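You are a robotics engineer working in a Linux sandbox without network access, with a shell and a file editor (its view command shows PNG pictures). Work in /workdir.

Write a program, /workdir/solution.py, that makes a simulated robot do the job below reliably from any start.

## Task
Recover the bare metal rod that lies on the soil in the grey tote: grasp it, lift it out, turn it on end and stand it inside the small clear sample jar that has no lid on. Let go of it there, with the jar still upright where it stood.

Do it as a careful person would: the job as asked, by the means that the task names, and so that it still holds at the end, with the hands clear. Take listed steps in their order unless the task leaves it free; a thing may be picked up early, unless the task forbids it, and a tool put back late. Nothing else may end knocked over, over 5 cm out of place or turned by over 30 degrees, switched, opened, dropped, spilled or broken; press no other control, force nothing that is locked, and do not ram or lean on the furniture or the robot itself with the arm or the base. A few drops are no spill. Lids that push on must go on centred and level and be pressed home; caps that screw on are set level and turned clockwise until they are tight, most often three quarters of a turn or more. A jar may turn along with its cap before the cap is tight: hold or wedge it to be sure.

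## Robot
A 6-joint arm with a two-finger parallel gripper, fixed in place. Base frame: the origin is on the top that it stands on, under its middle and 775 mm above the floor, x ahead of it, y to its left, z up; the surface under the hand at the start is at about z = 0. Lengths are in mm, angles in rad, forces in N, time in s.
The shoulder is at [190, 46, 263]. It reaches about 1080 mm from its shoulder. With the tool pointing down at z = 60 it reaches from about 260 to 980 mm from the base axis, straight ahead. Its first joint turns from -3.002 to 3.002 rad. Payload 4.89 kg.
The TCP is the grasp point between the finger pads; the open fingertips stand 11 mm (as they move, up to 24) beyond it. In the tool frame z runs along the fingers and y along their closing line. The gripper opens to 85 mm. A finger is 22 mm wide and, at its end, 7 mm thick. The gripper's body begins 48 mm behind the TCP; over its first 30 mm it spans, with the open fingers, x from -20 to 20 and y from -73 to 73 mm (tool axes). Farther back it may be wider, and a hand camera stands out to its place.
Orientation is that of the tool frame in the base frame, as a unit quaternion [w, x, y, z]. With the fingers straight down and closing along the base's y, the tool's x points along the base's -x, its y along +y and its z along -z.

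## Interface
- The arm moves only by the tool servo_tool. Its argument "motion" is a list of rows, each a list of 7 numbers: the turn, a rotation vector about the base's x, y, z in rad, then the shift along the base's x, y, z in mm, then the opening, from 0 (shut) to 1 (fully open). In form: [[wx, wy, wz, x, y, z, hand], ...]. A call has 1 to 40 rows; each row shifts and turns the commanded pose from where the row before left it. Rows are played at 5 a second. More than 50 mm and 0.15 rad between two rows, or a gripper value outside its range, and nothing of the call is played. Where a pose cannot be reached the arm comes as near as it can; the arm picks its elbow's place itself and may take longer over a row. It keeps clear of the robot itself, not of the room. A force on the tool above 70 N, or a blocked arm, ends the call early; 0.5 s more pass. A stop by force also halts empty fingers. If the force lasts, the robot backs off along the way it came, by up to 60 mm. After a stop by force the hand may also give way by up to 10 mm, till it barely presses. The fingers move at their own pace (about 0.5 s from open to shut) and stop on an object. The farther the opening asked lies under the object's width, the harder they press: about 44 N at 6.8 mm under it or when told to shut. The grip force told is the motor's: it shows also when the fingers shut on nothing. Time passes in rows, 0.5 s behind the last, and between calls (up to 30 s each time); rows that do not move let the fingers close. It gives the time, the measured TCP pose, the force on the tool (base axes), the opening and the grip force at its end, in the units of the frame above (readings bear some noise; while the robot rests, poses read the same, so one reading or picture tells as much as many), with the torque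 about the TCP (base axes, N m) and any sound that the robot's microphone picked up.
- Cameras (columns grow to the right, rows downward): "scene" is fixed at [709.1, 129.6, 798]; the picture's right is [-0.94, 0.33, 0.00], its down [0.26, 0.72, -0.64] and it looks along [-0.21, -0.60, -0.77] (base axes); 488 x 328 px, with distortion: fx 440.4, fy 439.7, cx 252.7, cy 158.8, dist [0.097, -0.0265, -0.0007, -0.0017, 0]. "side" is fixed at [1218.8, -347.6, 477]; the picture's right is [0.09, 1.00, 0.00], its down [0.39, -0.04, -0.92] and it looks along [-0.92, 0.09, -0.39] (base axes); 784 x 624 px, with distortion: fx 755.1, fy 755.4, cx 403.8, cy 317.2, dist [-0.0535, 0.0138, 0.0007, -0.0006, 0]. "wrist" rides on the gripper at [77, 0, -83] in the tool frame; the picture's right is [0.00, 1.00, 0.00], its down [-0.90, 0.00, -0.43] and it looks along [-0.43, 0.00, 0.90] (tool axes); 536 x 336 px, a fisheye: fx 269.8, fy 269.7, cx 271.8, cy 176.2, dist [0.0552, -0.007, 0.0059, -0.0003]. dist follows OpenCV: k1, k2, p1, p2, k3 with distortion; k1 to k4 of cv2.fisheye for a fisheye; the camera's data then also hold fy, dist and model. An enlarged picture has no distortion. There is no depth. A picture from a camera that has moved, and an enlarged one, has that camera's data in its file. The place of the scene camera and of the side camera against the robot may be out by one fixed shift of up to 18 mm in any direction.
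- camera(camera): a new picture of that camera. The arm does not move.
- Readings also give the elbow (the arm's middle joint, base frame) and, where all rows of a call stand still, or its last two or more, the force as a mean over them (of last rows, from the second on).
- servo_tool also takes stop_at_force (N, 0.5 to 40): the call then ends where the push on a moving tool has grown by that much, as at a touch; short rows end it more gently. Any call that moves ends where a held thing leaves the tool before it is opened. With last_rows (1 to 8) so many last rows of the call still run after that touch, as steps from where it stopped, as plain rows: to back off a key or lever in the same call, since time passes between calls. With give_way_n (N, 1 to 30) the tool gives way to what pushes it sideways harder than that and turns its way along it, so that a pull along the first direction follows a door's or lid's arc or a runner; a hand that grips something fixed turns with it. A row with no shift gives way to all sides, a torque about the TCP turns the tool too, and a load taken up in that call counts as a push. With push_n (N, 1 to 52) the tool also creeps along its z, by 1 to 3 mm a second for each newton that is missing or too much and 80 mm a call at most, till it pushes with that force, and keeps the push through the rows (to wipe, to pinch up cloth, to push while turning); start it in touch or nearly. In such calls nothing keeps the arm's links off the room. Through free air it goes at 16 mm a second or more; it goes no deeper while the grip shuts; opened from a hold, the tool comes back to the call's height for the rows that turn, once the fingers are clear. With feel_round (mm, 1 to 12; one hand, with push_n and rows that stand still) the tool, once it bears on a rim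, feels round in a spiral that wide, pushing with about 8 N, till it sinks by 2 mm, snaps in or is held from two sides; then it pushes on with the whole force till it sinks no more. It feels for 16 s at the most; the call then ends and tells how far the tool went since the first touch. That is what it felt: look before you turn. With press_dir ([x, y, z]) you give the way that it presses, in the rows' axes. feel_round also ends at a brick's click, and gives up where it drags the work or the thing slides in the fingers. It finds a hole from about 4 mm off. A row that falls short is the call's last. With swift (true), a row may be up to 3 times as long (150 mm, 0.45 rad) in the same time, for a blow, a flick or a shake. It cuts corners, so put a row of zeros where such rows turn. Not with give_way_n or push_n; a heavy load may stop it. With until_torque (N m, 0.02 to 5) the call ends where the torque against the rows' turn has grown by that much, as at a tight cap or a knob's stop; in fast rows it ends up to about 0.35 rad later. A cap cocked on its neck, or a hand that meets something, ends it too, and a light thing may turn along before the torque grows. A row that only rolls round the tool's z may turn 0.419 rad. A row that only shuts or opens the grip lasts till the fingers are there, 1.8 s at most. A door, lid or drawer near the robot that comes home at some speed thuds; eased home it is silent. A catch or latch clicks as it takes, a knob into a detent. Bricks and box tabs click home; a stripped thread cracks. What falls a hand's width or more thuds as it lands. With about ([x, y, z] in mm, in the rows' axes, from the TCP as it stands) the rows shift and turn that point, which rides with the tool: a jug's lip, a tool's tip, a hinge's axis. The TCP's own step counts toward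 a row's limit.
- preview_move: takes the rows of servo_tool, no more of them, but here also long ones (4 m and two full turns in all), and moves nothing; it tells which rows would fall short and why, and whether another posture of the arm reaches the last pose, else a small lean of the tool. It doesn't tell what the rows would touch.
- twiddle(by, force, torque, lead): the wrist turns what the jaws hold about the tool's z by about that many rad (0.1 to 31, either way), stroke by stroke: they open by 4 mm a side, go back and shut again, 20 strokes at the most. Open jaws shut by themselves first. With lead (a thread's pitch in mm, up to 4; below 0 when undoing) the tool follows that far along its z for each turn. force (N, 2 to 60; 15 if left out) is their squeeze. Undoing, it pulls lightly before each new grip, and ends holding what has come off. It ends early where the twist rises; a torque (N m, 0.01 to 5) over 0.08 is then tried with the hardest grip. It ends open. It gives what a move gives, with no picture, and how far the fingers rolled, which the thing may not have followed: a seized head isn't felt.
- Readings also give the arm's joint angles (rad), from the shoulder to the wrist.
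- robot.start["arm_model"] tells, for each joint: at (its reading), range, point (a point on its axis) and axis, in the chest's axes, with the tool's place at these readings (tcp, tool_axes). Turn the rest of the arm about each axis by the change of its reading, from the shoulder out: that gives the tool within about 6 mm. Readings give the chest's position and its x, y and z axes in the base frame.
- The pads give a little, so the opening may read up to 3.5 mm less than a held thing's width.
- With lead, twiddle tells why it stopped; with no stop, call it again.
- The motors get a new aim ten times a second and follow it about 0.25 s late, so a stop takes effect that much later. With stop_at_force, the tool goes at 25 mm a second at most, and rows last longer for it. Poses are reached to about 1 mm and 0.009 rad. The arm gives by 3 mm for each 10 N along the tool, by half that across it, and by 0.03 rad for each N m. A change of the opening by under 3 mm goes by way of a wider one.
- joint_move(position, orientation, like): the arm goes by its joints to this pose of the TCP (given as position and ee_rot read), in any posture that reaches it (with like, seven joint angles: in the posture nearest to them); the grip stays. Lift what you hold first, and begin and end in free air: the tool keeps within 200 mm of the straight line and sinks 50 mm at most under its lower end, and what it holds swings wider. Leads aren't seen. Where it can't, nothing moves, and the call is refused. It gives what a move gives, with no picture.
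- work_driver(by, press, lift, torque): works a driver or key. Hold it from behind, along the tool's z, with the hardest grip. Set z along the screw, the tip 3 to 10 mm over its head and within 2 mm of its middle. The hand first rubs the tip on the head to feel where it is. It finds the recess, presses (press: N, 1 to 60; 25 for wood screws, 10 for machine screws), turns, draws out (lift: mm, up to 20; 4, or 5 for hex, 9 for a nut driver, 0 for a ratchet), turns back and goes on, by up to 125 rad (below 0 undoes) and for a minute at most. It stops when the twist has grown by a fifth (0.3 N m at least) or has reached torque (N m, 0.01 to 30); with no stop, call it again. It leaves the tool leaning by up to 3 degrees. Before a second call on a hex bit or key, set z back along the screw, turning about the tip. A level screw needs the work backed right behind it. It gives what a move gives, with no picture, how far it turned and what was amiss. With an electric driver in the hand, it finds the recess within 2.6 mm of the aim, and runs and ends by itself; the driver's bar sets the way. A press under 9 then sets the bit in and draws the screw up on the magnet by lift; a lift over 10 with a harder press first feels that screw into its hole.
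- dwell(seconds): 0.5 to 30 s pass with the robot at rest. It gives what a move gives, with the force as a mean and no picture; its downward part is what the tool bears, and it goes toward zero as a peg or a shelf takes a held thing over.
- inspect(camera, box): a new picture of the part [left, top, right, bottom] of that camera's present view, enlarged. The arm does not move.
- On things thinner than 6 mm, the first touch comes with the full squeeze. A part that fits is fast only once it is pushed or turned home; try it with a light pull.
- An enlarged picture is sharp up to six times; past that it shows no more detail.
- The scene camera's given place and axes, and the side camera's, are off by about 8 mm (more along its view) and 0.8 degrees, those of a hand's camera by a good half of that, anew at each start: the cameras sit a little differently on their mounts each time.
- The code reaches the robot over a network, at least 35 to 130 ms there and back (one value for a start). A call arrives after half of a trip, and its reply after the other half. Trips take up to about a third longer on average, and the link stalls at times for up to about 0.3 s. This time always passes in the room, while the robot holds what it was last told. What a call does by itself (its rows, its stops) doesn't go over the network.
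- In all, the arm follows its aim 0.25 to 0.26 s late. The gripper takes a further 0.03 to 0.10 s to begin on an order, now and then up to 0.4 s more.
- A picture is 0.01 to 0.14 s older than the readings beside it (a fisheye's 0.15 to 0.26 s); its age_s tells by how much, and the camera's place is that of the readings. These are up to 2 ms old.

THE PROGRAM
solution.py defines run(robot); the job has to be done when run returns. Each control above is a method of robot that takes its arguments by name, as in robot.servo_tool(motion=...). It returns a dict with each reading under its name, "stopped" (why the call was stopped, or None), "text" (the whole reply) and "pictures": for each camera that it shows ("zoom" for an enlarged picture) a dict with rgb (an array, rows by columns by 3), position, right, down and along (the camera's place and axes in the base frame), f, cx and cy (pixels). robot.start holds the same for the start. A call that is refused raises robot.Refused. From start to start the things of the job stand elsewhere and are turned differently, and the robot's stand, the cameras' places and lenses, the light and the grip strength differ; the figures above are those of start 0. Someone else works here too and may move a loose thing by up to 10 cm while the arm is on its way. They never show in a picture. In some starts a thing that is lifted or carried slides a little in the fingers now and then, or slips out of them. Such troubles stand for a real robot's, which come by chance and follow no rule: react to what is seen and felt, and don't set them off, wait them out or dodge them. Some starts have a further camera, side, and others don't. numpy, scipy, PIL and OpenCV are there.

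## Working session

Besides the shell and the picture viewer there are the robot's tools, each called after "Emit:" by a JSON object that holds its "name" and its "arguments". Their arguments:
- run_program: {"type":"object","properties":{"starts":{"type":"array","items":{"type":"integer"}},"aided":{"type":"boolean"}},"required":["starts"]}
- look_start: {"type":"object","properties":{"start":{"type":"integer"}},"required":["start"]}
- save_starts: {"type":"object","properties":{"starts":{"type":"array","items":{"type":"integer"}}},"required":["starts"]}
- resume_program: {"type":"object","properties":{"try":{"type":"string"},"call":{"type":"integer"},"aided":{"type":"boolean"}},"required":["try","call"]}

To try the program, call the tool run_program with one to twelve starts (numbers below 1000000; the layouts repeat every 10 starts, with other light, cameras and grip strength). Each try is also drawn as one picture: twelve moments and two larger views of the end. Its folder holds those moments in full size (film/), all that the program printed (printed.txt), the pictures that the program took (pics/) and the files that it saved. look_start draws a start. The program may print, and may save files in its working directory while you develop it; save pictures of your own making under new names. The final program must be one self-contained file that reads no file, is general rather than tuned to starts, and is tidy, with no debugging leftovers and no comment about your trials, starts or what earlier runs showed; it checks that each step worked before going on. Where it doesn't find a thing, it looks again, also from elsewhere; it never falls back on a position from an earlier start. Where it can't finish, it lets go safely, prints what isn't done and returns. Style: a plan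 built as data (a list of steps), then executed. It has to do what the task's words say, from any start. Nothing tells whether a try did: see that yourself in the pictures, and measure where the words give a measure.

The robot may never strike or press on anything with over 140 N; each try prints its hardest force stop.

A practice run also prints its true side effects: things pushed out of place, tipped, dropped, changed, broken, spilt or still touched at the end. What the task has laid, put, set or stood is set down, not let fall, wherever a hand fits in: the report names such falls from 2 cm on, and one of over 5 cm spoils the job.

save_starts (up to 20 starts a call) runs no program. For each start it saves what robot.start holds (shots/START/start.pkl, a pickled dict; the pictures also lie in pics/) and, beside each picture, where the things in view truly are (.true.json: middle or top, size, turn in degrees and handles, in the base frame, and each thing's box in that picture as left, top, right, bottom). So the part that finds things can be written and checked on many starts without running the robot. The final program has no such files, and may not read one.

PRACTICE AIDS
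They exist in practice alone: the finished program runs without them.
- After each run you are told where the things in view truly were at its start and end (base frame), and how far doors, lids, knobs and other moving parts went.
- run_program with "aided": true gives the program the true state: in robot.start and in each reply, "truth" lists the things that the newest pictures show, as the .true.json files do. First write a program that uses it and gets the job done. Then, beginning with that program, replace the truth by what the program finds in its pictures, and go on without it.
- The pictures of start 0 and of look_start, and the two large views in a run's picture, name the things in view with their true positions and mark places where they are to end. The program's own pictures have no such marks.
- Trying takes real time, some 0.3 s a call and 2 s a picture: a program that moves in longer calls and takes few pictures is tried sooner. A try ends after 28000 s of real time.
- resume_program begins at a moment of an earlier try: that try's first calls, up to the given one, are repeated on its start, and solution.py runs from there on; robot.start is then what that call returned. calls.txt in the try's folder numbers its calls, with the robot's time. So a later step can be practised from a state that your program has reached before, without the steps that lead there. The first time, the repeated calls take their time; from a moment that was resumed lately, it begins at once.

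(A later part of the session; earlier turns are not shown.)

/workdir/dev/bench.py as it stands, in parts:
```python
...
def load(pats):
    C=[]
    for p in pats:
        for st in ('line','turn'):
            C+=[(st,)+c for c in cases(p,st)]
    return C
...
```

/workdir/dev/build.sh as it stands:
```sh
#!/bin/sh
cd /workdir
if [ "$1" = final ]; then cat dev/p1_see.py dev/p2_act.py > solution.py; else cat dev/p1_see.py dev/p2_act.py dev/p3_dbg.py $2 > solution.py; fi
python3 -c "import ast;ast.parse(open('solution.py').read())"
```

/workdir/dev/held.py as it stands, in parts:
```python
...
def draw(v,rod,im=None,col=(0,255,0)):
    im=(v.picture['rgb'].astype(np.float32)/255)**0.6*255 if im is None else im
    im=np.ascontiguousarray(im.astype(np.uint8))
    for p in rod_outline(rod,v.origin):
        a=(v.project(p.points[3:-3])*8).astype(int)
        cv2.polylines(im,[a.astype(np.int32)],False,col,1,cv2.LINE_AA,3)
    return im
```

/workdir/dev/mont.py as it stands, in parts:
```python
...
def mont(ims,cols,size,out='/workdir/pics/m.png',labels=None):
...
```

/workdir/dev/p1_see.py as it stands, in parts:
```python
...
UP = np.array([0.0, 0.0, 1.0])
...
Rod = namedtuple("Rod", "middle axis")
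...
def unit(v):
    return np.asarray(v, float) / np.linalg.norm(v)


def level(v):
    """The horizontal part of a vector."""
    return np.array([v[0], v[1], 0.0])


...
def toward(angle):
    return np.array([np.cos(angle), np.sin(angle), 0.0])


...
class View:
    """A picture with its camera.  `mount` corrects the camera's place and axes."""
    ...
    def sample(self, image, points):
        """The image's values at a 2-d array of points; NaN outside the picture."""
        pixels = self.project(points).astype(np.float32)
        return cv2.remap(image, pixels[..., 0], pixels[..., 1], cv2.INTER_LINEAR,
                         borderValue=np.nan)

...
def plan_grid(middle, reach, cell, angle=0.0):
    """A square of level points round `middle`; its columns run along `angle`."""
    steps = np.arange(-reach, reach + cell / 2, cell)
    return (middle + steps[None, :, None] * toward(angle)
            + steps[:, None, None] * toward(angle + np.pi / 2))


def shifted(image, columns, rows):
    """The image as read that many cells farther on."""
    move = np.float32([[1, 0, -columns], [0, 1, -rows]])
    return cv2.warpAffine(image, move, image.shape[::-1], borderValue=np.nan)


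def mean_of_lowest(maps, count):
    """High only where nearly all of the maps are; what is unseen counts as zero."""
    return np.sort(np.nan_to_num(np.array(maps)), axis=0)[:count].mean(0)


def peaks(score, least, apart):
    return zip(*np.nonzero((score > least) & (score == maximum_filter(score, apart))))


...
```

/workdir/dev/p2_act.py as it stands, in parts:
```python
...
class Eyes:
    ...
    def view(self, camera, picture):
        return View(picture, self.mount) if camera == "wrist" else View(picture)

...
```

```bash
cd /workdir; for s in 22 28; do echo "#### $s"; awk '/INJECTED/{p=1} p' runs/010_start$s/trace.txt | cut -c1-190 | head -60; done
```

```text
#### 22
    40 t45.8 rows 13 at [668.3, -293.2, 267.0] w 0.2 F [0.1, -0.3, 0.2] INJECTED slip
  SETBACK the rod slipped out of the fingers
== see where the rod fell
    41 t47.2 rows 2 at [668.3, -293.2, 267.0] w 60.1 F [-1.1, -0.5, 0.7] 
  SETBACK the rod has to be picked up again
== find the rod
    43 t49.6 rows 9 at [609.4, -275.2, 287.0] w 84.8 F [0.0, -0.7, -0.5] 
      truth [([534.0, -304.0, 12.0], -153.0, 88), ([592.0, -496.0, 47.0], 173.0, 0)]
       spot_rods [(0.08, [641.0, -364.0, 80.0]), (0.07, [707.0, -430.0, 80.0]), (0.07, [764.0, -485.0, 80.0]), (0.07, [602.0, -327.0, 80.0])]
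       fit_rod [ 659.2 -385.8   42.1] ax [-71.1  70.3   3.9] q [49] m 34
       fit_rod [ 644.7 -371.7   69.7] ax [ 71. -70.  -7.] q [42] m 29
       fit_rod [ 738.1 -463.9   38.7] ax [-70.7  70.  -10.4] q [60] m 40
       fit_rod [ 689.8 -417.    96.5] ax [ 71.1 -69.9  -7.3] q [57] m 42
       fit_rod [ 750.6 -465.9   97.5] ax [-70.2  70.4  10.4] q [45] m 32
       fit_rod [ 777.4 -491.8   67.7] ax [ 73.9 -67.3  -1.5] q [45] m 29
       spot_rods [(0.11, [705.0, -429.0, 12.0]), (0.1, [636.0, -360.0, 12.0]), (0.09, [754.0, -477.0, 12.0]), (0.04, [761.0, -123.0, 12.0])]
       fit_rod [ 766.  -488.7  -87. ] ax [-70.5  70.6   6.3] q [82] m 55
       fit_rod [ 766.5 -489.4  -94.4] ax [ 70.9 -70.6  -1.4] q [83] m 56
       fit_rod [ 673.8 -397.5  -93.5] ax [-70.8  70.6  -2.8] q [76] m 51
       fit_rod [ 672.7 -396.3  -87. ] ax [ 70.8 -70.    9.1] q [80] m 54
       fit_rod [ 826.6 -548.7  -81.9] ax [-70.4  70.9   3.2] q [80] m 54
       fit_rod [ 829.9 -552.1  -86.1] ax [ 70.5 -70.7  -5.7] q [86] m 57
== choose a hold
     51 would fall short: row 3, 4, 5, 6, 7 (row 3: joint 3 at its end (1 is at the shoulder); short by 25.0 mm and 0.07 rad; no clear posture reaches the las
  SETBACK the rod lies where the hand cannot get at it
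#### 28
    40 t45.5 rows 12 at [594.5, -339.6, 266.3] w 0.0 F [-0.3, 0.6, 0.3] INJECTED slip
  SETBACK the rod slipped out of the fingers
== see where the rod fell
    41 t46.8 rows 2 at [594.5, -339.6, 266.2] w 60.2 F [-0.3, 0.5, -0.2] 
  SETBACK the rod has to be picked up again
== find the rod
    43 t48.8 rows 7 at [543.5, -313.5, 286.3] w 85.1 F [-0.6, 0.3, 0.6] 
      truth [([552.0, -321.0, 12.0], 41.0, 88), ([559.0, -434.0, 47.0], -17.0, 0)]
       spot_rods [(0.1, [599.0, -316.0, 80.0]), (0.09, [720.0, -435.0, 80.0]), (0.08, [684.0, -397.0, 80.0]), (0.07, [645.0, -355.0, 80.0])]
       fit_rod [ 620.1 -317.4   39.6] ax [-69.4  71.8  -4.9] q [88] m 60
       fit_rod [ 615.3 -315.7   47.3] ax [ 70.1 -71.3   1.2] q [85] m 57
       fit_rod [ 691.7 -418.1  108.4] ax [-70.6  70.8  -0.2] q [78] m 50
       fit_rod [ 721.5 -436.4   80.5] ax [ 72.6 -67.9 -11.1] q [59] m 40
       fit_rod [ 661.  -386.5  106.8] ax [-70.9  70.5   1.4] q [69] m 44
       fit_rod [ 661.9 -387.2  106.5] ax [ 69.2 -72.    5.5] q [75] m 49
       spot_rods [(0.11, [552.0, -326.0, 12.0]), (0.08, [616.0, -309.0, 12.0]), (0.07, [669.0, -363.0, 12.0]), (0.07, [751.0, -441.0, 12.0])]
       fit_rod [ 553.9 -322.7    6.3] ax [-66.1  75.   -1.5] q [74] m 79
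       fit_rod [ 554.1 -320.2  -13. ] ax [ 71.3 -69.2  11.8] q [42] m 44
       fit_rod [ 615.6 -305.7   22.3] ax [-69.9  71.5  -0.5] q [84] m 56
       fit_rod [ 614.3 -303.9   20.5] ax [ 71.7 -69.2  -8.2] q [84] m 57
       fit_rod [ 663.7 -356.6   27.1] ax [-72.3  68.9   5.4] q [77] m 50
       fit_rod [ 668.  -357.4   18.7] ax [ 71.7 -69.3  -7.8] q [78] m 53
== choose a hold
== measure the rod
    53 t54.2 rows 11 at [689.1, -327.8, 195.5] w 85.1 F [-0.6, 0.3, -0.6] 
       fit_rod [ 615.2 -316.3   48.5] ax [-70.9  70.6   0. ] q [21] m 38
  SETBACK a closer look does not show the rod there
== find the rod
    57 t57.3 rows 11 at [553.4, -282.7, 269.8] w 85.1 F [-1.2, -0.4, -0.1] 
       spot_rods [(0.11, [569.0, -287.0, 80.0]), (0.11, [619.0, -337.0, 80.0]), (0.1, [681.0, -398.0, 80.0]), (0.07, [747.0, -465.0, 80.0])]
       fit_rod [ 592. -296.   22.] ax [-70.   71.3  -3.5] q [91] m 62
       fit_rod [ 598.5 -303.2   24.8] ax [ 68.6 -71.8  11.7] q [94] m 63
== choose a hold
== measure the rod
    62 t60.8 rows 11 at [666.4, -313.7, 196.3] w 85.1 F [-0.7, -1.8, -0.3] 
       fit_rod [ 600.1 -304.3   22.4] ax [ 68.2 -71.8  13.9] q [15] m 42
  SETBACK a closer look does not show the rod there
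== find the rod
    66 t64.0 rows 11 at [532.8, -269.2, 269.5] w 85.1 F [-0.2, 0.3, -0.2] 
       spot_rods [(0.12, [611.0, -329.0, 80.0]), (0.11, [558.0, -276.0, 80.0]), (0.1, [666.0, -383.0, 80.0]), (0.09, [710.0, -428.0, 80.0])]
       fit_rod [ 630.7 -341.8   55.9] ax [-71.1  70.2   3.8] q [88] m 59
       fit_rod [ 627.4 -339.5   60.2] ax [ 71.  -70.4  -1. ] q [97] m 65
== choose a hold
== measure the rod
    71 t67.4 rows 11 at [697.0, -347.6, 195.0] w 85.1 F [0.8, 0.5, -0.1] 
       fit_rod [ 631.8 -339.8   45.9] ax [ 72.  -69.2  -5.8] q [19] m 37
  SETBACK a closer look does not show the rod there
== find the rod
    75 t70.6 rows 11 at [560.7, -302.4, 269.4] w 85.1 F [0.3, -0.4, 0.0] 
       spot_rods [(0.11, [622.0, -340.0, 80.0]), (0.09, [681.0, -396.0, 80.0]), (0.08, [725.0, -442.0, 80.0]), (0.04, [557.0, -387.0, 80.0])]
       fit_rod [ 622.9 -343.1   87.1] ax [-71.2  69.8   7.3] q [90] m 61
       fit_rod [ 626.7 -339.8   65. ] ax [ 71.2 -70.1  -4. ] q [92] m 62
== choose a hold
     78 would fall short: row 5, 6 (row 5: joint 3 at its end (1 is at the shoulder); short by 5.0 mm and 0.035 rad; another posture of the arm reaches the la
  SETBACK the rod lies where the hand cannot get at it
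```

View /workdir/runs/010_start27/film.png

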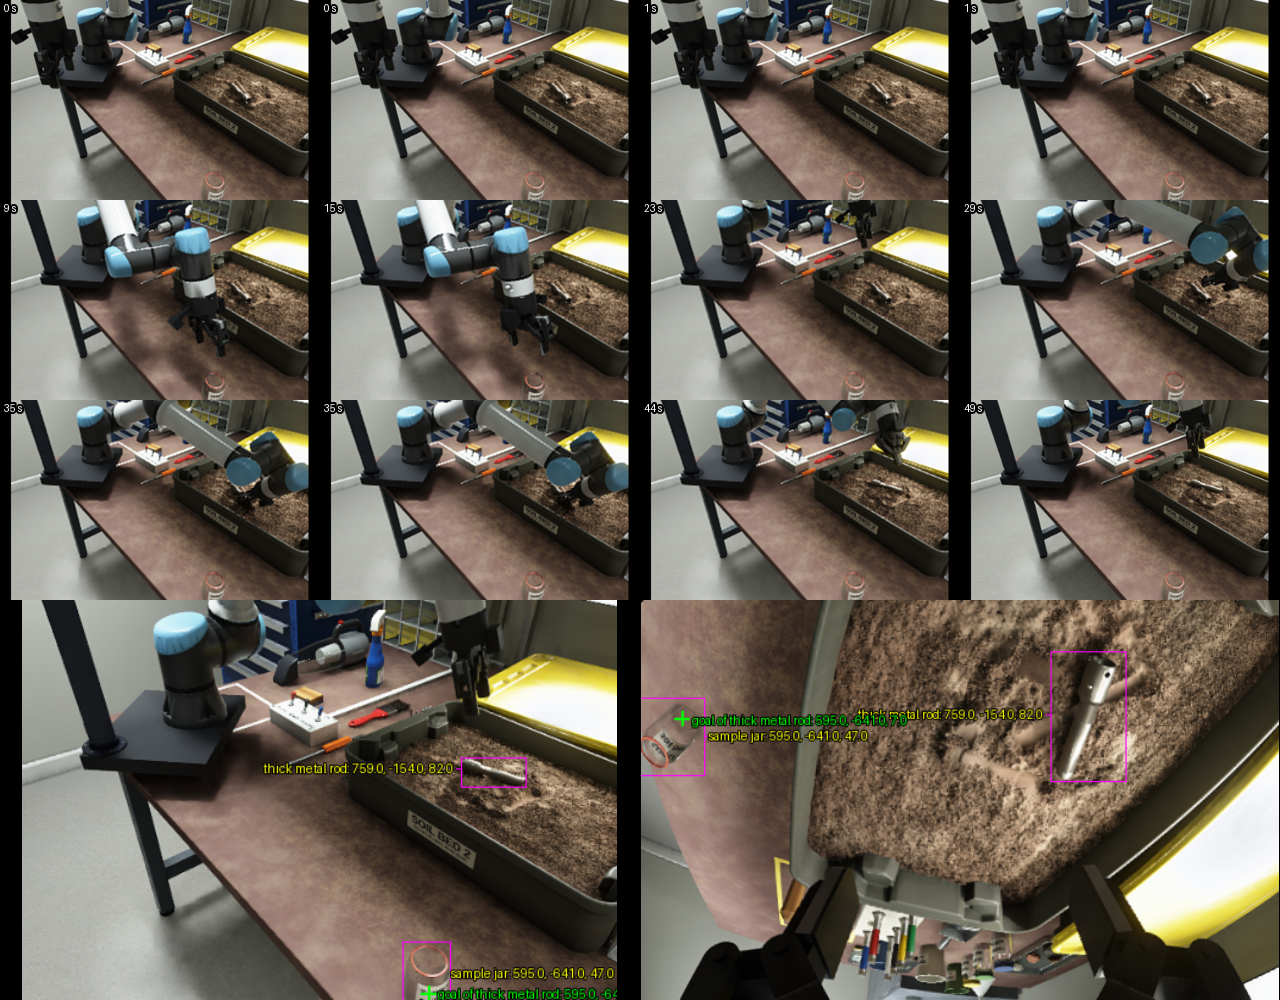

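```bash
cd /workdir; dev/build.sh debug; python3 -c "
import pickle,glob
s=pickle.load(open(sorted(glob.glob('shots/*/start.pkl'))[0],'rb'))
m=s['arm_model']
print(m if not isinstance(m,dict) else '\n'.join(f'{k}: {v}' for k,v in m.items()))"
```

```text
at: [-1.23203, 0.07732, 0.0, 1.77901, 1.85651, 1.5708, -1.23255]
range: [[-2.96706, 2.96706], [-1.65806, 1.95477], [0.0, 0.0], [0.03491, 2.86234], [-1.15192, 4.76475], [-2.96706, 2.96706], [-3.05433, 3.05433]]
point: [[60.0, 0.0, 0.0], [190.2, 45.9, 0.0], [190.2, 45.9, 0.0], [77.5, -28.6, 423.8], [202.5, -383.4, 313.3], [322.3, -341.2, 313.3], [355.5, -435.5, 213.3]]
axis: [[0.0, 0.0, 1.0], [0.9432, 0.3323, 0.0], [0.0, 0.0, 0.0], [0.9432, 0.3323, 0.0], [-0.9432, -0.3323, 0.0], [-0.3323, 0.9432, 0.0], [0.0, 0.0, -1.0]]
slides: [False, False, False, False, False, False, False]
tcp: [355.5, -435.5, 71.3]
tool_axes: [[-1.0, -0.0004, 0.0], [-0.0004, 1.0, 0.0], [0.0, 0.0, -1.0]]
```

Emit:
{"name": "run_program", "arguments": {"starts": [100,101,102,103,104,105,106,107,108,109,110,111]}}

```text
start 100: the program ran to its end; ended at 63 s after 61 calls; force stops 0; side effects: none; picture: runs/011_start100/film.png
truly, at the start (base frame, mm): thick metal rod middle [725.0, -205.0, 82.0], turned 17.0 degrees; sample jar middle [574.0, -431.0, 47.0], turned -169.0 degrees
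truly, at the end (base frame, mm): thick metal rod middle [575.0, -433.0, 68.0], turned 9.0 degrees; sample jar middle [574.0, -431.0, 47.0], turned -169.0 degrees
Done: the rod stands in the jar.

start 101: the program ran to its end; ended at 69 s after 57 calls; force stops 0; side effects: none; picture: runs/011_start101/film.png
truly, at the start (base frame, mm): thick metal rod middle [690.0, -169.0, 82.0], turned 17.0 degrees; sample jar middle [485.0, -633.0, 47.0], turned 31.0 degrees
truly, at the end (base frame, mm): thick metal rod middle [484.0, -635.0, 68.0], turned -6.0 degrees; sample jar middle [485.0, -633.0, 47.0], turned 31.0 degrees
Done: the rod stands in the jar.

start 102: the program ran to its end; ended at 77 s after 70 calls; force stops 0; side effects: none; picture: runs/011_start102/film.png
truly, at the start (base frame, mm): thick metal rod middle [690.0, -169.0, 82.0], turned 17.0 degrees; sample jar middle [592.0, -495.0, 47.0], turned 173.0 degrees
truly, at the end (base frame, mm): thick metal rod middle [591.0, -496.0, 68.0], turned 9.0 degrees; sample jar middle [592.0, -495.0, 47.0], turned 173.0 degrees
measure the rod: a closer look does not show the rod there
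Done: the rod stands in the jar.

start 103: the program ran to its end; ended at 65 s after 57 calls; force stops 0; side effects: none; picture: runs/011_start103/film.png
truly, at the start (base frame, mm): thick metal rod middle [654.0, -134.0, 82.0], turned 17.0 degrees; sample jar middle [659.0, -621.0, 47.0], turned 28.0 degrees
truly, at the end (base frame, mm): thick metal rod middle [661.0, -621.0, 68.0], turned 4.0 degrees; sample jar middle [659.0, -621.0, 47.0], turned 28.0 degrees; soil tamper middle [856.0, -587.0, 68.0], turned -45.0 degrees
Done: the rod stands in the jar.

start 104: the program ran to its end; ended at 65 s after 57 calls; force stops 0; side effects: none; picture: runs/011_start104/film.png
truly, at the start (base frame, mm): thick metal rod middle [690.0, -170.0, 82.0], turned 17.0 degrees; sample jar middle [467.0, -600.0, 47.0], turned -72.0 degrees
truly, at the end (base frame, mm): thick metal rod middle [468.0, -601.0, 68.0], turned -6.0 degrees; sample jar middle [467.0, -600.0, 47.0], turned -72.0 degrees
Done: the rod stands in the jar.

start 105: the program ran to its end; ended at 70 s after 61 calls; force stops 0; side effects: none; picture: runs/011_start105/film.png
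truly, at the start (base frame, mm): thick metal rod middle [690.0, -170.0, 82.0], turned 17.0 degrees; sample jar middle [578.0, -577.0, 47.0], turned 89.0 degrees
truly, at the end (base frame, mm): thick metal rod middle [578.0, -577.0, 68.0], turned 2.0 degrees; sample jar middle [578.0, -577.0, 47.0], turned 89.0 degrees
Done: the rod stands in the jar.

start 106: the program ran to its end; ended at 63 s after 57 calls; force stops 0; side effects: none; picture: runs/011_start106/film.png
truly, at the start (base frame, mm): thick metal rod middle [725.0, -205.0, 82.0], turned 17.0 degrees; sample jar middle [521.0, -434.0, 47.0], turned 120.0 degrees; soil probe middle [361.0, 7.0, 10.0], turned 45.0 degrees; high spot switch middle [354.0, 112.0, 65.0], turned to 18.0 degrees (shut -18.0, open 18.0); hand rake middle [564.0, 133.0, 21.0], turned 45.0 degrees
truly, at the end (base frame, mm): thick metal rod middle [521.0, -435.0, 68.0], turned 7.0 degrees; sample jar middle [521.0, -434.0, 47.0], turned 120.0 degrees
truly, parts that move: high spot switch turns from -18 (shut) to 18 (open) degrees: 18 at the start, 18 to 18 on the way, 18 at the end
Done: the rod stands in the jar.

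start 107: the program ran to its end; ended at 63 s after 58 calls; force stops 0; side effects: none; picture: runs/011_start107/film.png
truly, at the start (base frame, mm): thick metal rod middle [725.0, -205.0, 82.0], turned 17.0 degrees; sample jar middle [595.0, -641.0, 47.0], turned 41.0 degrees
truly, at the end (base frame, mm): thick metal rod middle [597.0, -639.0, 68.0], turned -5.0 degrees; sample jar middle [595.0, -641.0, 47.0], turned 41.0 degrees
Done: the rod stands in the jar.

start 108: the program ran to its end; ended at 62 s after 57 calls; force stops 0; side effects: none; picture: runs/011_start108/film.png
truly, at the start (base frame, mm): thick metal rod middle [690.0, -170.0, 82.0], turned 17.0 degrees; sample jar middle [559.0, -434.0, 47.0], turned -17.0 degrees
truly, at the end (base frame, mm): thick metal rod middle [558.0, -434.0, 68.0], turned 10.0 degrees; sample jar middle [559.0, -434.0, 47.0], turned -17.0 degrees
Done: the rod stands in the jar.

start 109: the program ran to its end; ended at 64 s after 61 calls; force stops 0; side effects: none; picture: runs/011_start109/film.png
truly, at the start (base frame, mm): thick metal rod middle [725.0, -205.0, 82.0], turned 17.0 degrees; sample jar middle [816.0, -685.0, 47.0], turned -64.0 degrees; soil probe middle [361.0, 7.0, 10.0], turned 45.0 degrees; high spot switch middle [354.0, 112.0, 65.0], turned to 18.0 degrees (shut -18.0, open 18.0); light bar switch middle [311.0, 156.0, 65.0], turned to 18.0 degrees (shut -18.0, open 18.0); hand rake middle [564.0, 133.0, 21.0], turned 45.0 degrees
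truly, at the end (base frame, mm): thick metal rod middle [815.0, -684.0, 68.0], turned 8.0 degrees; sample jar middle [816.0, -685.0, 47.0], turned -64.0 degrees; soil tamper middle [927.0, -657.0, 68.0], turned -45.0 degrees; sleeved rod middle [1103.0, -594.0, 80.0], turned 5.0 degrees; sleeved rod middle [1103.0, -509.0, 80.0], turned 155.0 degrees
truly, parts that move: high spot switch turns from -18 (shut) to 18 (open) degrees: 18 at the start, 18 to 18 on the way, 18 at the end; light bar switch turns from -18 (shut) to 18 (open) degrees: 18 at the start, 18 to 18 on the way, 18 at the end
Done: the rod stands in the jar.

start 110: the program ran to its end; ended at 62 s after 57 calls; force stops 0; side effects: none; picture: runs/011_start110/film.png
truly, at the start (base frame, mm): thick metal rod middle [725.0, -205.0, 82.0], turned 17.0 degrees; sample jar middle [574.0, -431.0, 47.0], turned -169.0 degrees
truly, at the end (base frame, mm): thick metal rod middle [575.0, -432.0, 68.0], turned 11.0 degrees; sample jar middle [574.0, -431.0, 47.0], turned -169.0 degrees
Done: the rod stands in the jar.

start 111: the program ran to its end; ended at 64 s after 57 calls; force stops 0; side effects: none; picture: runs/011_start111/film.png
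truly, at the start (base frame, mm): thick metal rod middle [690.0, -170.0, 82.0], turned 17.0 degrees; sample jar middle [485.0, -634.0, 47.0], turned 31.0 degrees
truly, at the end (base frame, mm): thick metal rod middle [485.0, -636.0, 68.0], turned -8.0 degrees; sample jar middle [485.0, -634.0, 47.0], turned 31.0 degrees
Done: the rod stands in the jar.
```

```bash
cd /workdir; sed -n '/== find the rod/,/== grasp/p' runs/011_start102/trace.txt | cut -c1-170; python3 dev/stats.py 011 | cut -c1-200
```

```text
== find the rod
    22 t22.9 rows 10 at [607.2, -165.0, 303.7] w 85.1 F [0.0, -0.1, 0.7] 
       spot_rods [(0.12, [695.0, -175.0, 80.0]), (0.12, [590.0, -318.0, 80.0]), (0.12, [625.0, -355.0, 80.0]), (0.11, [707.0, -436.0, 80.0])]
       fit_rod [ 693.2 -180.1   84. ] ax [-30.4  90.8 -28.8] q [55] m 48
       fit_rod [ 689.6 -170.    81.8] ax [ 39.2 -92.    0.5] q [132] m 110
== choose a hold
== measure the rod
    27 t27.0 rows 14 at [752.5, -203.2, 203.2] w 85.1 F [0.1, -0.5, -0.5] 
       fit_rod [ 689.4 -170.    82.3] ax [ 37.3 -92.7   4.1] q [127] m 99
    30 t29.5 rows 7 at [710.0, -222.7, 164.9] w 41.5 F [0.3, 1.5, -0.2] 
       fit_rod [ 689.5 -169.9   82.5] ax [ 37.4 -92.7   4. ] q [51] m 76
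  SETBACK a closer look does not show the rod there
== find the rod
    33 t31.3 rows 3 at [709.9, -222.1, 180.3] w 41.9 F [0.5, -0.1, 0.4] 
    35 t35.2 rows 16 at [616.4, -152.0, 288.6] w 85.0 F [-0.3, -0.6, -0.8] 
       spot_rods [(0.12, [698.0, -174.0, 80.0]), (0.1, [635.0, -366.0, 80.0]), (0.09, [584.0, -314.0, 80.0]), (0.09, [701.0, -434.0, 80.0])]
       fit_rod [ 665.6 -172.3  122. ] ax [-38.5  90.7 -17.4] q [55] m 60
       fit_rod [ 688.7 -169.7   83.2] ax [ 39.6 -91.8  -0.5] q [132] m 107
== choose a hold
== measure the rod
    40 t39.5 rows 14 at [751.1, -202.7, 203.8] w 85.0 F [0.3, -0.4, -0.2] 
       fit_rod [ 689.4 -169.8   82.3] ax [ 37.3 -92.7   4.1] q [132] m 102
    43 t42.0 rows 7 at [710.2, -221.5, 165.5] w 42.5 F [0.6, 0.0, -0.5] 
       fit_rod [ 689.5 -169.8   82.3] ax [ 37.3 -92.7   4. ] q [102] m 89
== grasp the rod
011_start100 mf0.08 | 29.3 -0. 50.9/-70.5 | 26.6 -0.3 52.6/-71.4 | 31.9 -0.4 55.9/-73.6 | footz 4.5 []
011_start101 mf0.07 | 28.5 0. 49.7/-70.4 | 25.6 0.4 51.4/-71.8 | 27.2 -0.1 53.6/-73.1 | footz 5.2 []
011_start102 mf0.11 | 29.6 -0. 50.2/-70.5 | 28.4 -0.1 52.2/-71.4 | 28. 0.1 52.9/-72.3 | footz 3.8 ['measure the rod: a closer look does not show the rod there']
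011_start103 mf0.09 | 29.5 0. 49.5/-70.6 | 27.9 0.6 51.8/-71.5 | 28. 0.1 52./-71.7 | footz 4.6 []
011_start104 mf0.07 | 29. -0. 50.3/-70.6 | 27.3 -0.1 51.5/-71.6 | 33.2 -0.3 54.8/-72.2 | footz 4.6 []
011_start105 mf0.11 | 27.9 0. 50.8/-70.4 | 24.1 0.1 53.4/-68.1 | 24.3 -0.1 54.3/-68.1 | footz 4.7 []
011_start106 mf0.09 | 30.8 0. 49.5/-70.6 | 29.1 0.5 50.4/-70.9 | 29.5 0.5 50.6/-70.9 | footz 4.7 []
011_start107 mf0.06 | 29.3 -0. 50.4/-70.6 | 27.3 -0.2 52.1/-70.7 | 27.1 -0.6 52.5/-70.6 | footz 5.5 []
011_start108 mf0.06 | 29.6 0. 50.8/-70.6 | 27.7 0. 51.6/-70.9 | 27. 0.3 52.7/-72.4 | footz 4.9 []
011_start109 mf0.11 | 30.2 -0. 49.5/-70.8 | 27.6 0.3 50.4/-72.5 | 26.8 -0.4 51.6/-73.8 | footz 5.9 []
011_start110 mf0.07 | 29.4 0. 49.7/-70.9 | 27.8 0.3 51.5/-71.2 | 27.8 0.2 52./-71.7 | footz 4.4 []
011_start111 mf0.08 | 29.1 -0. 50.1/-70.9 | 25.6 -0.5 53.4/-68.7 | 27.4 -0.6 55.5/-68.6 | footz 3.4 []
look over the bench 26 max<100: [59, 63, 97] min>100: [104, 105, 108, 116]
find the rod 26 max<100: [60, 94, 97] min>100: [104, 107, 110, 121]
measure the rod [(51, '102'), (90, '105'), (92, '100'), (92, '106'), (101, '106'), (102, '102')] median 113.0
turn the rod on end [(79, '100'), (79, '105'), (86, '106'), (94, '108'), (95, '107'), (95, '110')] median 96.5
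line the rod up with the jar [(55, '100'), (57, '100'), (63, '100'), (72, '105'), (73, '105'), (75, '108')] median 80.5
check that the rod stands in the jar [(56, '100'), (58, '109'), (59, '105'), (65, '107'), (69, '103'), (70, '110')] median 72.0
```

```bash
cd /workdir; cat > /tmp/a.py <<'E'
import sys; sys.path.insert(0,'/workdir/dev')
from held import *; from mont import mont
L=pickle.load(open('runs/011_start102/log.pkl','rb'))
Z=[e for e in L if e[1].startswith('measure')]
rod=Rod(np.array([689.5,-169.8,82.3]),unit([37.3,-92.7,4]))
ims=[];lab=[]
for e in Z:
    p=list(e[4]['pictures'].values())[0]
    v=View(p,e[5]); ims.append(draw(v,rod)); lab.append(f"{e[0]} {e[2]} age {p.get('age_s')}")
mont(ims,4,(400,400),labels=lab)
E
python3 /tmp/a.py
```

```text
(no output)
```

View /workdir/pics/m.png

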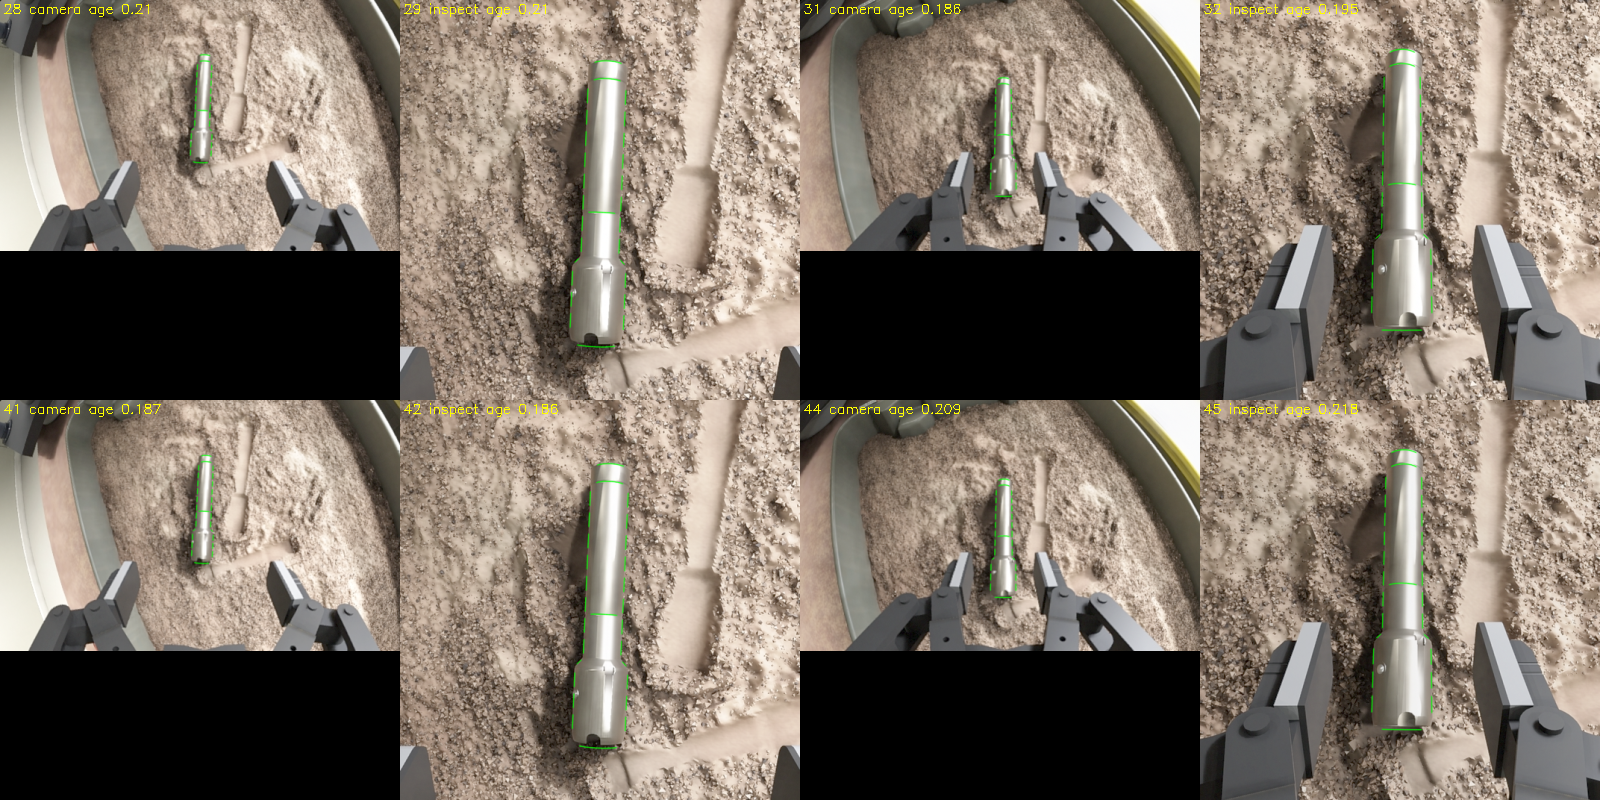

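```bash
cd /workdir; cat > dev/t3.py <<'E'
import sys; sys.path.insert(0,'/workdir/dev')
from held import *
def wides(prefs):
    for pref in prefs:
        for d in sorted(glob.glob('/workdir/runs/'+pref)):
            L=pickle.load(open(d+'/log.pkl','rb'))
            for e in L:
                if e[2]=='camera' and e[1].startswith(('find the rod','look over')):
                    t=[t for t in e[4].get('truth',[]) if t['name']=='thick metal rod']
                    if t:
                        cam=e[3]['camera']
                        yield d[-11:],e[0],cam,View(e[4]['pictures'][cam],e[5] if cam=='wrist' else np.zeros(6)),np.array(t[0]['centre'])
def spot2(view, near, reach, height, modes):
    cell = 3.0
    redness = view.redness()
    colour = np.minimum(np.abs(redness), np.percentile(redness, 85))
    found = {m:[] for m in modes}
    for angle in np.arange(24) * np.pi / 24:
        grid = plan_grid(level(near) + height * UP, reach, cell, angle)
        plan = view.sample(colour, grid)
        bar = cv2.sepFilter2D(plan, -1, np.full(13, 1 / 13), np.full(3, 1 / 3))
        patch = cv2.sepFilter2D(plan, -1, np.full(5, 1 / 5), np.full(3, 1 / 3))
        sides = [shifted(bar, along, across) - shifted(bar, along, 0) for along in (-14, 0, 14) for across in (-8, 8)]
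        ends = [shifted(patch, 27 * end, 0) - shifted(patch, 18 * end, 0) for end in (-1, 1)]
        for m,f in modes.items():
            score=f(sides,ends)
            found[m] += [(score[p], Rod(grid[p], toward(angle))) for p in peaks(score, 0.02, 15)]
    out={}
    for m in modes:
        best = []
        for score, rod in sorted(found[m], key=lambda c: -c[0]):
            if all(np.linalg.norm(other.middle - rod.middle) > 50 for _, other in best): best.append((score, rod))
            if len(best)>9: break
        out[m]=best
    return out
M={'now':lambda s,e:mean_of_lowest(s+e,3),'low2':lambda s,e:mean_of_lowest(s+e,2),
   'min':lambda s,e:np.minimum(mean_of_lowest(s,3),mean_of_lowest(e,2)),
   'min4':lambda s,e:np.minimum(mean_of_lowest(s,4),mean_of_lowest(e,2)),
   'min5':lambda s,e:np.minimum(mean_of_lowest(s,6),mean_of_lowest(e,2))}
if __name__=='__main__':
  for name,n,cam,v,c in wides(sys.argv[1:]):
    if c[2]<0: continue
    h=80 if c[2]>50 else 12
    r=spot2(v,c+[17,23,0],260 if cam=='wrist' else 600,h,M)
    s=''
    for m,b in r.items():
        k=[i for i,(sc,rod) in enumerate(b) if np.linalg.norm(level(rod.middle-c))<35]
        o=[sc for sc,rod in b if np.linalg.norm(level(rod.middle-c))>60]
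        s+=f" {m} {k[0] if k else '-'} {b[k[0]][0] if k else 0:.2f}/{o[0] if o else 0:.2f} |"
    print(name,n,cam,c,s,flush=True)
E
python3 dev/t3.py '010*' '009_start5*' > /tmp/o.txt; cut -c4-200 /tmp/o.txt
```

```text
_start20 1 scene [ 725. -205.   82.]  now 0 0.17/0.03 | low2 0 0.16/0.02 | min 0 0.17/0.07 | min4 0 0.17/0.09 | min5 0 0.17/0.11 |
_start20 2 side [ 725. -205.   82.]  now 1 0.12/0.17 | low2 1 0.12/0.16 | min 1 0.13/0.17 | min4 1 0.13/0.18 | min5 1 0.13/0.18 |
_start20 23 wrist [ 725. -205.   82.]  now 0 0.15/0.11 | low2 0 0.14/0.06 | min 0 0.15/0.09 | min4 0 0.16/0.10 | min5 0 0.17/0.11 |
_start20 41 wrist [ 724. -202.   81.]  now 0 0.15/0.08 | low2 0 0.14/0.06 | min 0 0.15/0.09 | min4 0 0.16/0.12 | min5 0 0.17/0.16 |
_start21 1 scene [ 690. -170.   82.]  now 0 0.18/0.12 | low2 0 0.18/0.09 | min 0 0.19/0.13 | min4 0 0.19/0.13 | min5 0 0.20/0.14 |
_start21 2 side [ 690. -170.   82.]  now - 0.00/0.13 | low2 - 0.00/0.12 | min - 0.00/0.12 | min4 - 0.00/0.12 | min5 - 0.00/0.12 |
_start21 23 wrist [ 690. -170.   82.]  now 0 0.14/0.08 | low2 0 0.14/0.04 | min 0 0.15/0.09 | min4 0 0.15/0.12 | min5 0 0.16/0.15 |
_start21 41 wrist [ 681. -277.   82.]  now 0 0.14/0.09 | low2 0 0.14/0.06 | min 0 0.15/0.09 | min4 0 0.15/0.11 | min5 0 0.16/0.13 |
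_start21 56 wrist [ 681. -277.   82.]  now 0 0.15/0.12 | low2 0 0.14/0.10 | min 0 0.16/0.10 | min4 0 0.16/0.11 | min5 0 0.17/0.11 |
_start22 1 scene [ 690. -170.   82.]  now 0 0.18/0.08 | low2 0 0.18/0.05 | min 0 0.18/0.08 | min4 0 0.18/0.10 | min5 0 0.19/0.13 |
_start22 2 side [ 690. -170.   82.]  now 0 0.16/0.05 | low2 0 0.16/0.03 | min 0 0.16/0.09 | min4 0 0.16/0.10 | min5 0 0.17/0.12 |
_start22 23 wrist [ 690. -170.   82.]  now 0 0.15/0.11 | low2 0 0.14/0.08 | min 0 0.15/0.08 | min4 0 0.16/0.09 | min5 0 0.17/0.10 |
_start22 44 wrist [ 534. -304.   12.]  now - 0.00/0.10 | low2 - 0.00/0.09 | min - 0.00/0.09 | min4 - 0.00/0.09 | min5 4 0.06/0.09 |
_start23 1 scene [ 654. -134.   82.]  now - 0.00/0.11 | low2 - 0.00/0.08 | min - 0.00/0.11 | min4 - 0.00/0.11 | min5 - 0.00/0.14 |
_start23 2 side [ 654. -134.   82.]  now 0 0.14/0.07 | low2 0 0.14/0.06 | min 0 0.14/0.07 | min4 0 0.14/0.09 | min5 0 0.15/0.13 |
_start23 23 wrist [ 654. -134.   82.]  now 0 0.16/0.07 | low2 0 0.16/0.05 | min 0 0.17/0.08 | min4 0 0.18/0.11 | min5 0 0.18/0.13 |
_start23 44 wrist [ 524. -610.   12.]  now 0 0.11/0.00 | low2 0 0.08/0.00 | min 0 0.09/0.05 | min4 0 0.09/0.07 | min5 0 0.09/0.08 |
_start23 59 wrist [ 524. -610.   12.]  now 0 0.14/0.03 | low2 0 0.13/0.02 | min 0 0.13/0.04 | min4 0 0.13/0.06 | min5 0 0.13/0.09 |
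_start23 72 wrist [ 524. -610.   12.]  now 0 0.14/0.03 | low2 0 0.12/0.03 | min 0 0.13/0.05 | min4 0 0.13/0.06 | min5 0 0.13/0.09 |
_start23 78 scene [ 524. -610.   12.]  now - 0.00/0.11 | low2 - 0.00/0.08 | min - 0.00/0.12 | min4 - 0.00/0.12 | min5 - 0.00/0.14 |
_start23 79 side [ 524. -610.   12.]  now 0 0.10/0.10 | low2 0 0.07/0.07 | min 0 0.10/0.08 | min4 1 0.10/0.10 | min5 3 0.10/0.12 |
_start23 97 wrist [ 524. -610.   12.]  now - 0.00/0.00 | low2 - 0.00/0.00 | min - 0.00/0.00 | min4 - 0.00/0.00 | min5 - 0.00/0.06 |
_start23 107 wrist [ 524. -610.   12.]  now - 0.00/0.00 | low2 - 0.00/0.00 | min - 0.00/0.00 | min4 - 0.00/0.00 | min5 - 0.00/0.00 |
_start23 116 wrist [ 524. -610.   12.]  now - 0.00/0.00 | low2 - 0.00/0.00 | min - 0.00/0.00 | min4 - 0.00/0.00 | min5 - 0.00/0.00 |
_start23 128 wrist [ 524. -610.   12.]  now - 0.00/0.00 | low2 - 0.00/0.00 | min - 0.00/0.00 | min4 - 0.00/0.04 | min5 - 0.00/0.08 |
_start23 143 wrist [ 524. -610.   12.]  now - 0.00/0.00 | low2 - 0.00/0.00 | min - 0.00/0.00 | min4 - 0.00/0.00 | min5 - 0.00/0.00 |
_start23 150 scene [ 524. -610.   12.]  now - 0.00/0.06 | low2 - 0.00/0.05 | min - 0.00/0.09 | min4 - 0.00/0.10 | min5 - 0.00/0.13 |
_start23 151 side [ 524. -610.   12.]  now 0 0.11/0.09 | low2 0 0.08/0.06 | min 0 0.10/0.08 | min4 0 0.10/0.10 | min5 4 0.10/0.12 |
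_start23 169 wrist [ 524. -610.   12.]  now - 0.00/0.00 | low2 - 0.00/0.00 | min - 0.00/0.00 | min4 - 0.00/0.00 | min5 - 0.00/0.06 |
_start23 183 wrist [ 524. -610.   12.]  now - 0.00/0.00 | low2 - 0.00/0.00 | min - 0.00/0.00 | min4 - 0.00/0.00 | min5 - 0.00/0.05 |
_start23 197 wrist [ 524. -610.   12.]  now - 0.00/0.00 | low2 - 0.00/0.00 | min - 0.00/0.00 | min4 - 0.00/0.03 | min5 - 0.00/0.06 |
_start23 204 scene [ 524. -610.   12.]  now - 0.00/0.06 | low2 - 0.00/0.05 | min - 0.00/0.09 | min4 - 0.00/0.09 | min5 - 0.00/0.13 |
_start23 205 side [ 524. -610.   12.]  now 0 0.11/0.10 | low2 0 0.08/0.07 | min 0 0.10/0.09 | min4 1 0.10/0.10 | min5 3 0.10/0.12 |
_start23 223 wrist [ 524. -610.   12.]  now - 0.00/0.00 | low2 - 0.00/0.00 | min - 0.00/0.00 | min4 - 0.00/0.02 | min5 - 0.00/0.06 |
_start23 233 wrist [ 524. -610.   12.]  now - 0.00/0.00 | low2 - 0.00/0.00 | min - 0.00/0.00 | min4 - 0.00/0.00 | min5 - 0.00/0.00 |
_start23 242 wrist [ 524. -610.   12.]  now - 0.00/0.00 | low2 - 0.00/0.00 | min - 0.00/0.00 | min4 - 0.00/0.00 | min5 - 0.00/0.00 |
_start23 254 wrist [ 524. -610.   12.]  now - 0.00/0.00 | low2 - 0.00/0.00 | min - 0.00/0.00 | min4 - 0.00/0.04 | min5 - 0.00/0.09 |
_start23 261 scene [ 524. -610.   12.]  now - 0.00/0.05 | low2 - 0.00/0.05 | min - 0.00/0.08 | min4 - 0.00/0.09 | min5 - 0.00/0.13 |
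_start23 262 side [ 524. -610.   12.]  now 0 0.10/0.10 | low2 0 0.08/0.07 | min 0 0.10/0.08 | min4 3 0.10/0.10 | min5 3 0.10/0.12 |
_start23 280 wrist [ 524. -610.   12.]  now - 0.00/0.00 | low2 - 0.00/0.00 | min - 0.00/0.00 | min4 - 0.00/0.00 | min5 - 0.00/0.06 |
_start23 290 wrist [ 524. -610.   12.]  now - 0.00/0.00 | low2 - 0.00/0.00 | min - 0.00/0.00 | min4 - 0.00/0.00 | min5 - 0.00/0.00 |
_start24 1 scene [ 690. -169.   82.]  now 0 0.18/0.13 | low2 0 0.18/0.13 | min 0 0.18/0.14 | min4 0 0.19/0.14 | min5 0 0.19/0.16 |
_start24 2 side [ 690. -169.   82.]  now - 0.00/0.14 | low2 0 0.15/0.13 | min - 0.00/0.14 | min4 - 0.00/0.14 | min5 - 0.00/0.14 |
_start24 23 wrist [ 690. -169.   82.]  now 0 0.16/0.08 | low2 0 0.15/0.05 | min 0 0.17/0.09 | min4 0 0.17/0.11 | min5 0 0.18/0.14 |
_start25 1 scene [ 690. -169.   82.]  now 0 0.17/0.07 | low2 0 0.17/0.06 | min 0 0.17/0.09 | min4 0 0.17/0.10 | min5 0 0.18/0.11 |
_start25 2 side [ 690. -169.   82.]  now 0 0.10/0.09 | low2 0 0.09/0.08 | min - 0.00/0.10 | min4 - 0.00/0.10 | min5 - 0.00/0.11 |
_start25 23 wrist [ 690. -169.   82.]  now 0 0.15/0.10 | low2 0 0.14/0.06 | min 0 0.16/0.09 | min4 0 0.16/0.10 | min5 0 0.17/0.12 |
_start26 1 scene [ 725. -205.   82.]  now 0 0.16/0.11 | low2 0 0.15/0.09 | min 0 0.16/0.12 | min4 0 0.17/0.13 | min5 0 0.17/0.15 |
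_start26 2 side [ 725. -205.   82.]  now - 0.00/0.09 | low2 - 0.00/0.08 | min - 0.00/0.11 | min4 - 0.00/0.11 | min5 - 0.00/0.13 |
_start26 23 wrist [ 725. -205.   82.]  now 0 0.15/0.07 | low2 0 0.15/0.06 | min 0 0.16/0.08 | min4 0 0.17/0.11 | min5 0 0.17/0.14 |
_start27 1 scene [ 725. -205.   82.]  now 0 0.12/0.11 | low2 0 0.11/0.11 | min 0 0.12/0.12 | min4 0 0.12/0.12 | min5 0 0.13/0.12 |
_start27 2 side [ 725. -205.   82.]  now 3 0.03/0.04 | low2 1 0.03/0.03 | min 7 0.03/0.05 | min4 - 0.00/0.06 | min5 - 0.00/0.09 |
_start27 23 wrist [ 725. -205.   82.]  now 0 0.14/0.08 | low2 0 0.14/0.05 | min 0 0.15/0.07 | min4 0 0.15/0.08 | min5 0 0.16/0.09 |
_start27 41 wrist [ 759. -154.   82.]  now 0 0.15/0.05 | low2 0 0.14/0.05 | min 0 0.15/0.06 | min4 0 0.15/0.08 | min5 0 0.16/0.09 |
_start28 1 scene [ 690. -170.   82.]  now 0 0.18/0.06 | low2 0 0.18/0.05 | min 0 0.18/0.08 | min4 0 0.18/0.09 | min5 0 0.19/0.11 |
_start28 2 side [ 690. -170.   82.]  now 0 0.13/0.10 | low2 0 0.13/0.09 | min 0 0.14/0.11 | min4 0 0.14/0.11 | min5 0 0.14/0.12 |
_start28 23 wrist [ 690. -170.   82.]  now 0 0.14/0.09 | low2 0 0.13/0.05 | min 0 0.15/0.08 | min4 0 0.16/0.09 | min5 0 0.17/0.10 |
_start28 44 wrist [ 552. -321.   12.]  now 0 0.11/0.08 | low2 0 0.08/0.07 | min 1 0.09/0.09 | min4 2 0.09/0.10 | min5 3 0.09/0.11 |
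_start28 58 wrist [ 552. -321.   12.]  now 0 0.13/0.12 | low2 0 0.12/0.10 | min 0 0.14/0.10 | min4 0 0.14/0.10 | min5 0 0.14/0.10 |
_start28 67 wrist [ 552. -321.   12.]  now 0 0.17/0.12 | low2 0 0.17/0.08 | min 0 0.17/0.08 | min4 0 0.17/0.08 | min5 0 0.17/0.08 |
_start28 76 wrist [ 552. -321.   12.]  now 2 0.10/0.11 | low2 3 0.07/0.08 | min 0 0.09/0.09 | min4 0 0.09/0.09 | min5 0 0.09/0.09 |
_start29 1 scene [ 725. -205.   82.]  now 0 0.19/0.11 | low2 0 0.18/0.09 | min 0 0.19/0.13 | min4 0 0.19/0.14 | min5 0 0.19/0.17 |
_start29 2 side [ 725. -205.   82.]  now 9 0.06/0.14 | low2 7 0.05/0.12 | min 9 0.06/0.14 | min4 - 0.00/0.14 | min5 - 0.00/0.14 |
_start29 26 wrist [ 725. -205.   82.]  now 0 0.13/0.13 | low2 0 0.13/0.09 | min 0 0.14/0.09 | min4 0 0.15/0.09 | min5 0 0.16/0.10 |
_start29 47 wrist [ 795. -649.   12.]  now 0 0.18/0.11 | low2 0 0.18/0.10 | min 0 0.18/0.10 | min4 0 0.18/0.12 | min5 0 0.18/0.13 |
_start54 1 scene [ 690. -169.   82.]  now 0 0.20/0.09 | low2 0 0.20/0.05 | min 0 0.20/0.09 | min4 0 0.20/0.10 | min5 0 0.21/0.13 |
_start54 2 side [ 690. -169.   82.]  now - 0.00/0.15 | low2 - 0.00/0.12 | min - 0.00/0.13 | min4 - 0.00/0.14 | min5 - 0.00/0.16 |
_start54 23 wrist [ 690. -169.   82.]  now 0 0.15/0.09 | low2 0 0.15/0.08 | min 0 0.16/0.08 | min4 0 0.17/0.10 | min5 0 0.18/0.12 |
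_start55 1 scene [ 690. -169.   82.]  now 0 0.18/0.13 | low2 0 0.18/0.12 | min 0 0.18/0.13 | min4 0 0.18/0.13 | min5 0 0.19/0.15 |
_start55 2 side [ 690. -169.   82.]  now - 0.00/0.06 | low2 - 0.00/0.04 | min - 0.00/0.05 | min4 - 0.00/0.06 | min5 - 0.00/0.08 |
_start55 23 wrist [ 690. -169.   82.]  now 0 0.12/0.11 | low2 0 0.12/0.07 | min 0 0.13/0.08 | min4 0 0.14/0.10 | min5 0 0.16/0.10 |
_start56 1 scene [ 725. -205.   82.]  now 0 0.15/0.10 | low2 0 0.15/0.07 | min 0 0.16/0.08 | min4 0 0.16/0.08 | min5 0 0.17/0.11 |
_start56 2 side [ 725. -205.   82.]  now - 0.00/0.14 | low2 - 0.00/0.14 | min - 0.00/0.14 | min4 - 0.00/0.14 | min5 - 0.00/0.14 |
_start56 23 wrist [ 725. -205.   82.]  now 0 0.15/0.07 | low2 0 0.14/0.05 | min 0 0.15/0.08 | min4 0 0.16/0.11 | min5 0 0.17/0.14 |
_start57 1 scene [ 725. -205.   82.]  now - 0.00/0.13 | low2 - 0.00/0.12 | min - 0.00/0.15 | min4 - 0.00/0.15 | min5 - 0.00/0.16 |
_start57 2 side [ 725. -205.   82.]  now 0 0.16/0.06 | low2 0 0.15/0.04 | min 0 0.16/0.10 | min4 0 0.16/0.10 | min5 0 0.17/0.10 |
_start57 27 wrist [ 725. -205.   82.]  now 0 0.05/0.05 | low2 0 0.05/0.04 | min 0 0.06/0.05 | min4 0 0.07/0.06 | min5 0 0.07/0.06 |
_start58 1 scene [ 690. -169.   82.]  now - 0.00/0.13 | low2 - 0.00/0.12 | min 0 0.15/0.13 | min4 0 0.16/0.13 | min5 - 0.00/0.13 |
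_start58 2 side [ 690. -169.   82.]  now - 0.00/0.09 | low2 - 0.00/0.08 | min 7 0.07/0.08 | min4 - 0.00/0.09 | min5 - 0.00/0.13 |
_start58 23 wrist [ 690. -169.   82.]  now 0 0.14/0.08 | low2 0 0.13/0.06 | min 0 0.15/0.08 | min4 0 0.15/0.11 | min5 0 0.16/0.14 |
_start59 1 scene [ 725. -205.   82.]  now 0 0.19/0.16 | low2 0 0.19/0.14 | min 0 0.19/0.16 | min4 0 0.19/0.18 | min5 0 0.20/0.19 |
_start59 2 side [ 725. -205.   82.]  now 0 0.15/0.06 | low2 0 0.14/0.06 | min 0 0.15/0.06 | min4 0 0.16/0.07 | min5 0 0.16/0.09 |
_start59 26 wrist [ 725. -205.   82.]  now 0 0.13/0.09 | low2 0 0.13/0.06 | min 0 0.14/0.09 | min4 0 0.15/0.10 | min5 0 0.16/0.13 |
```

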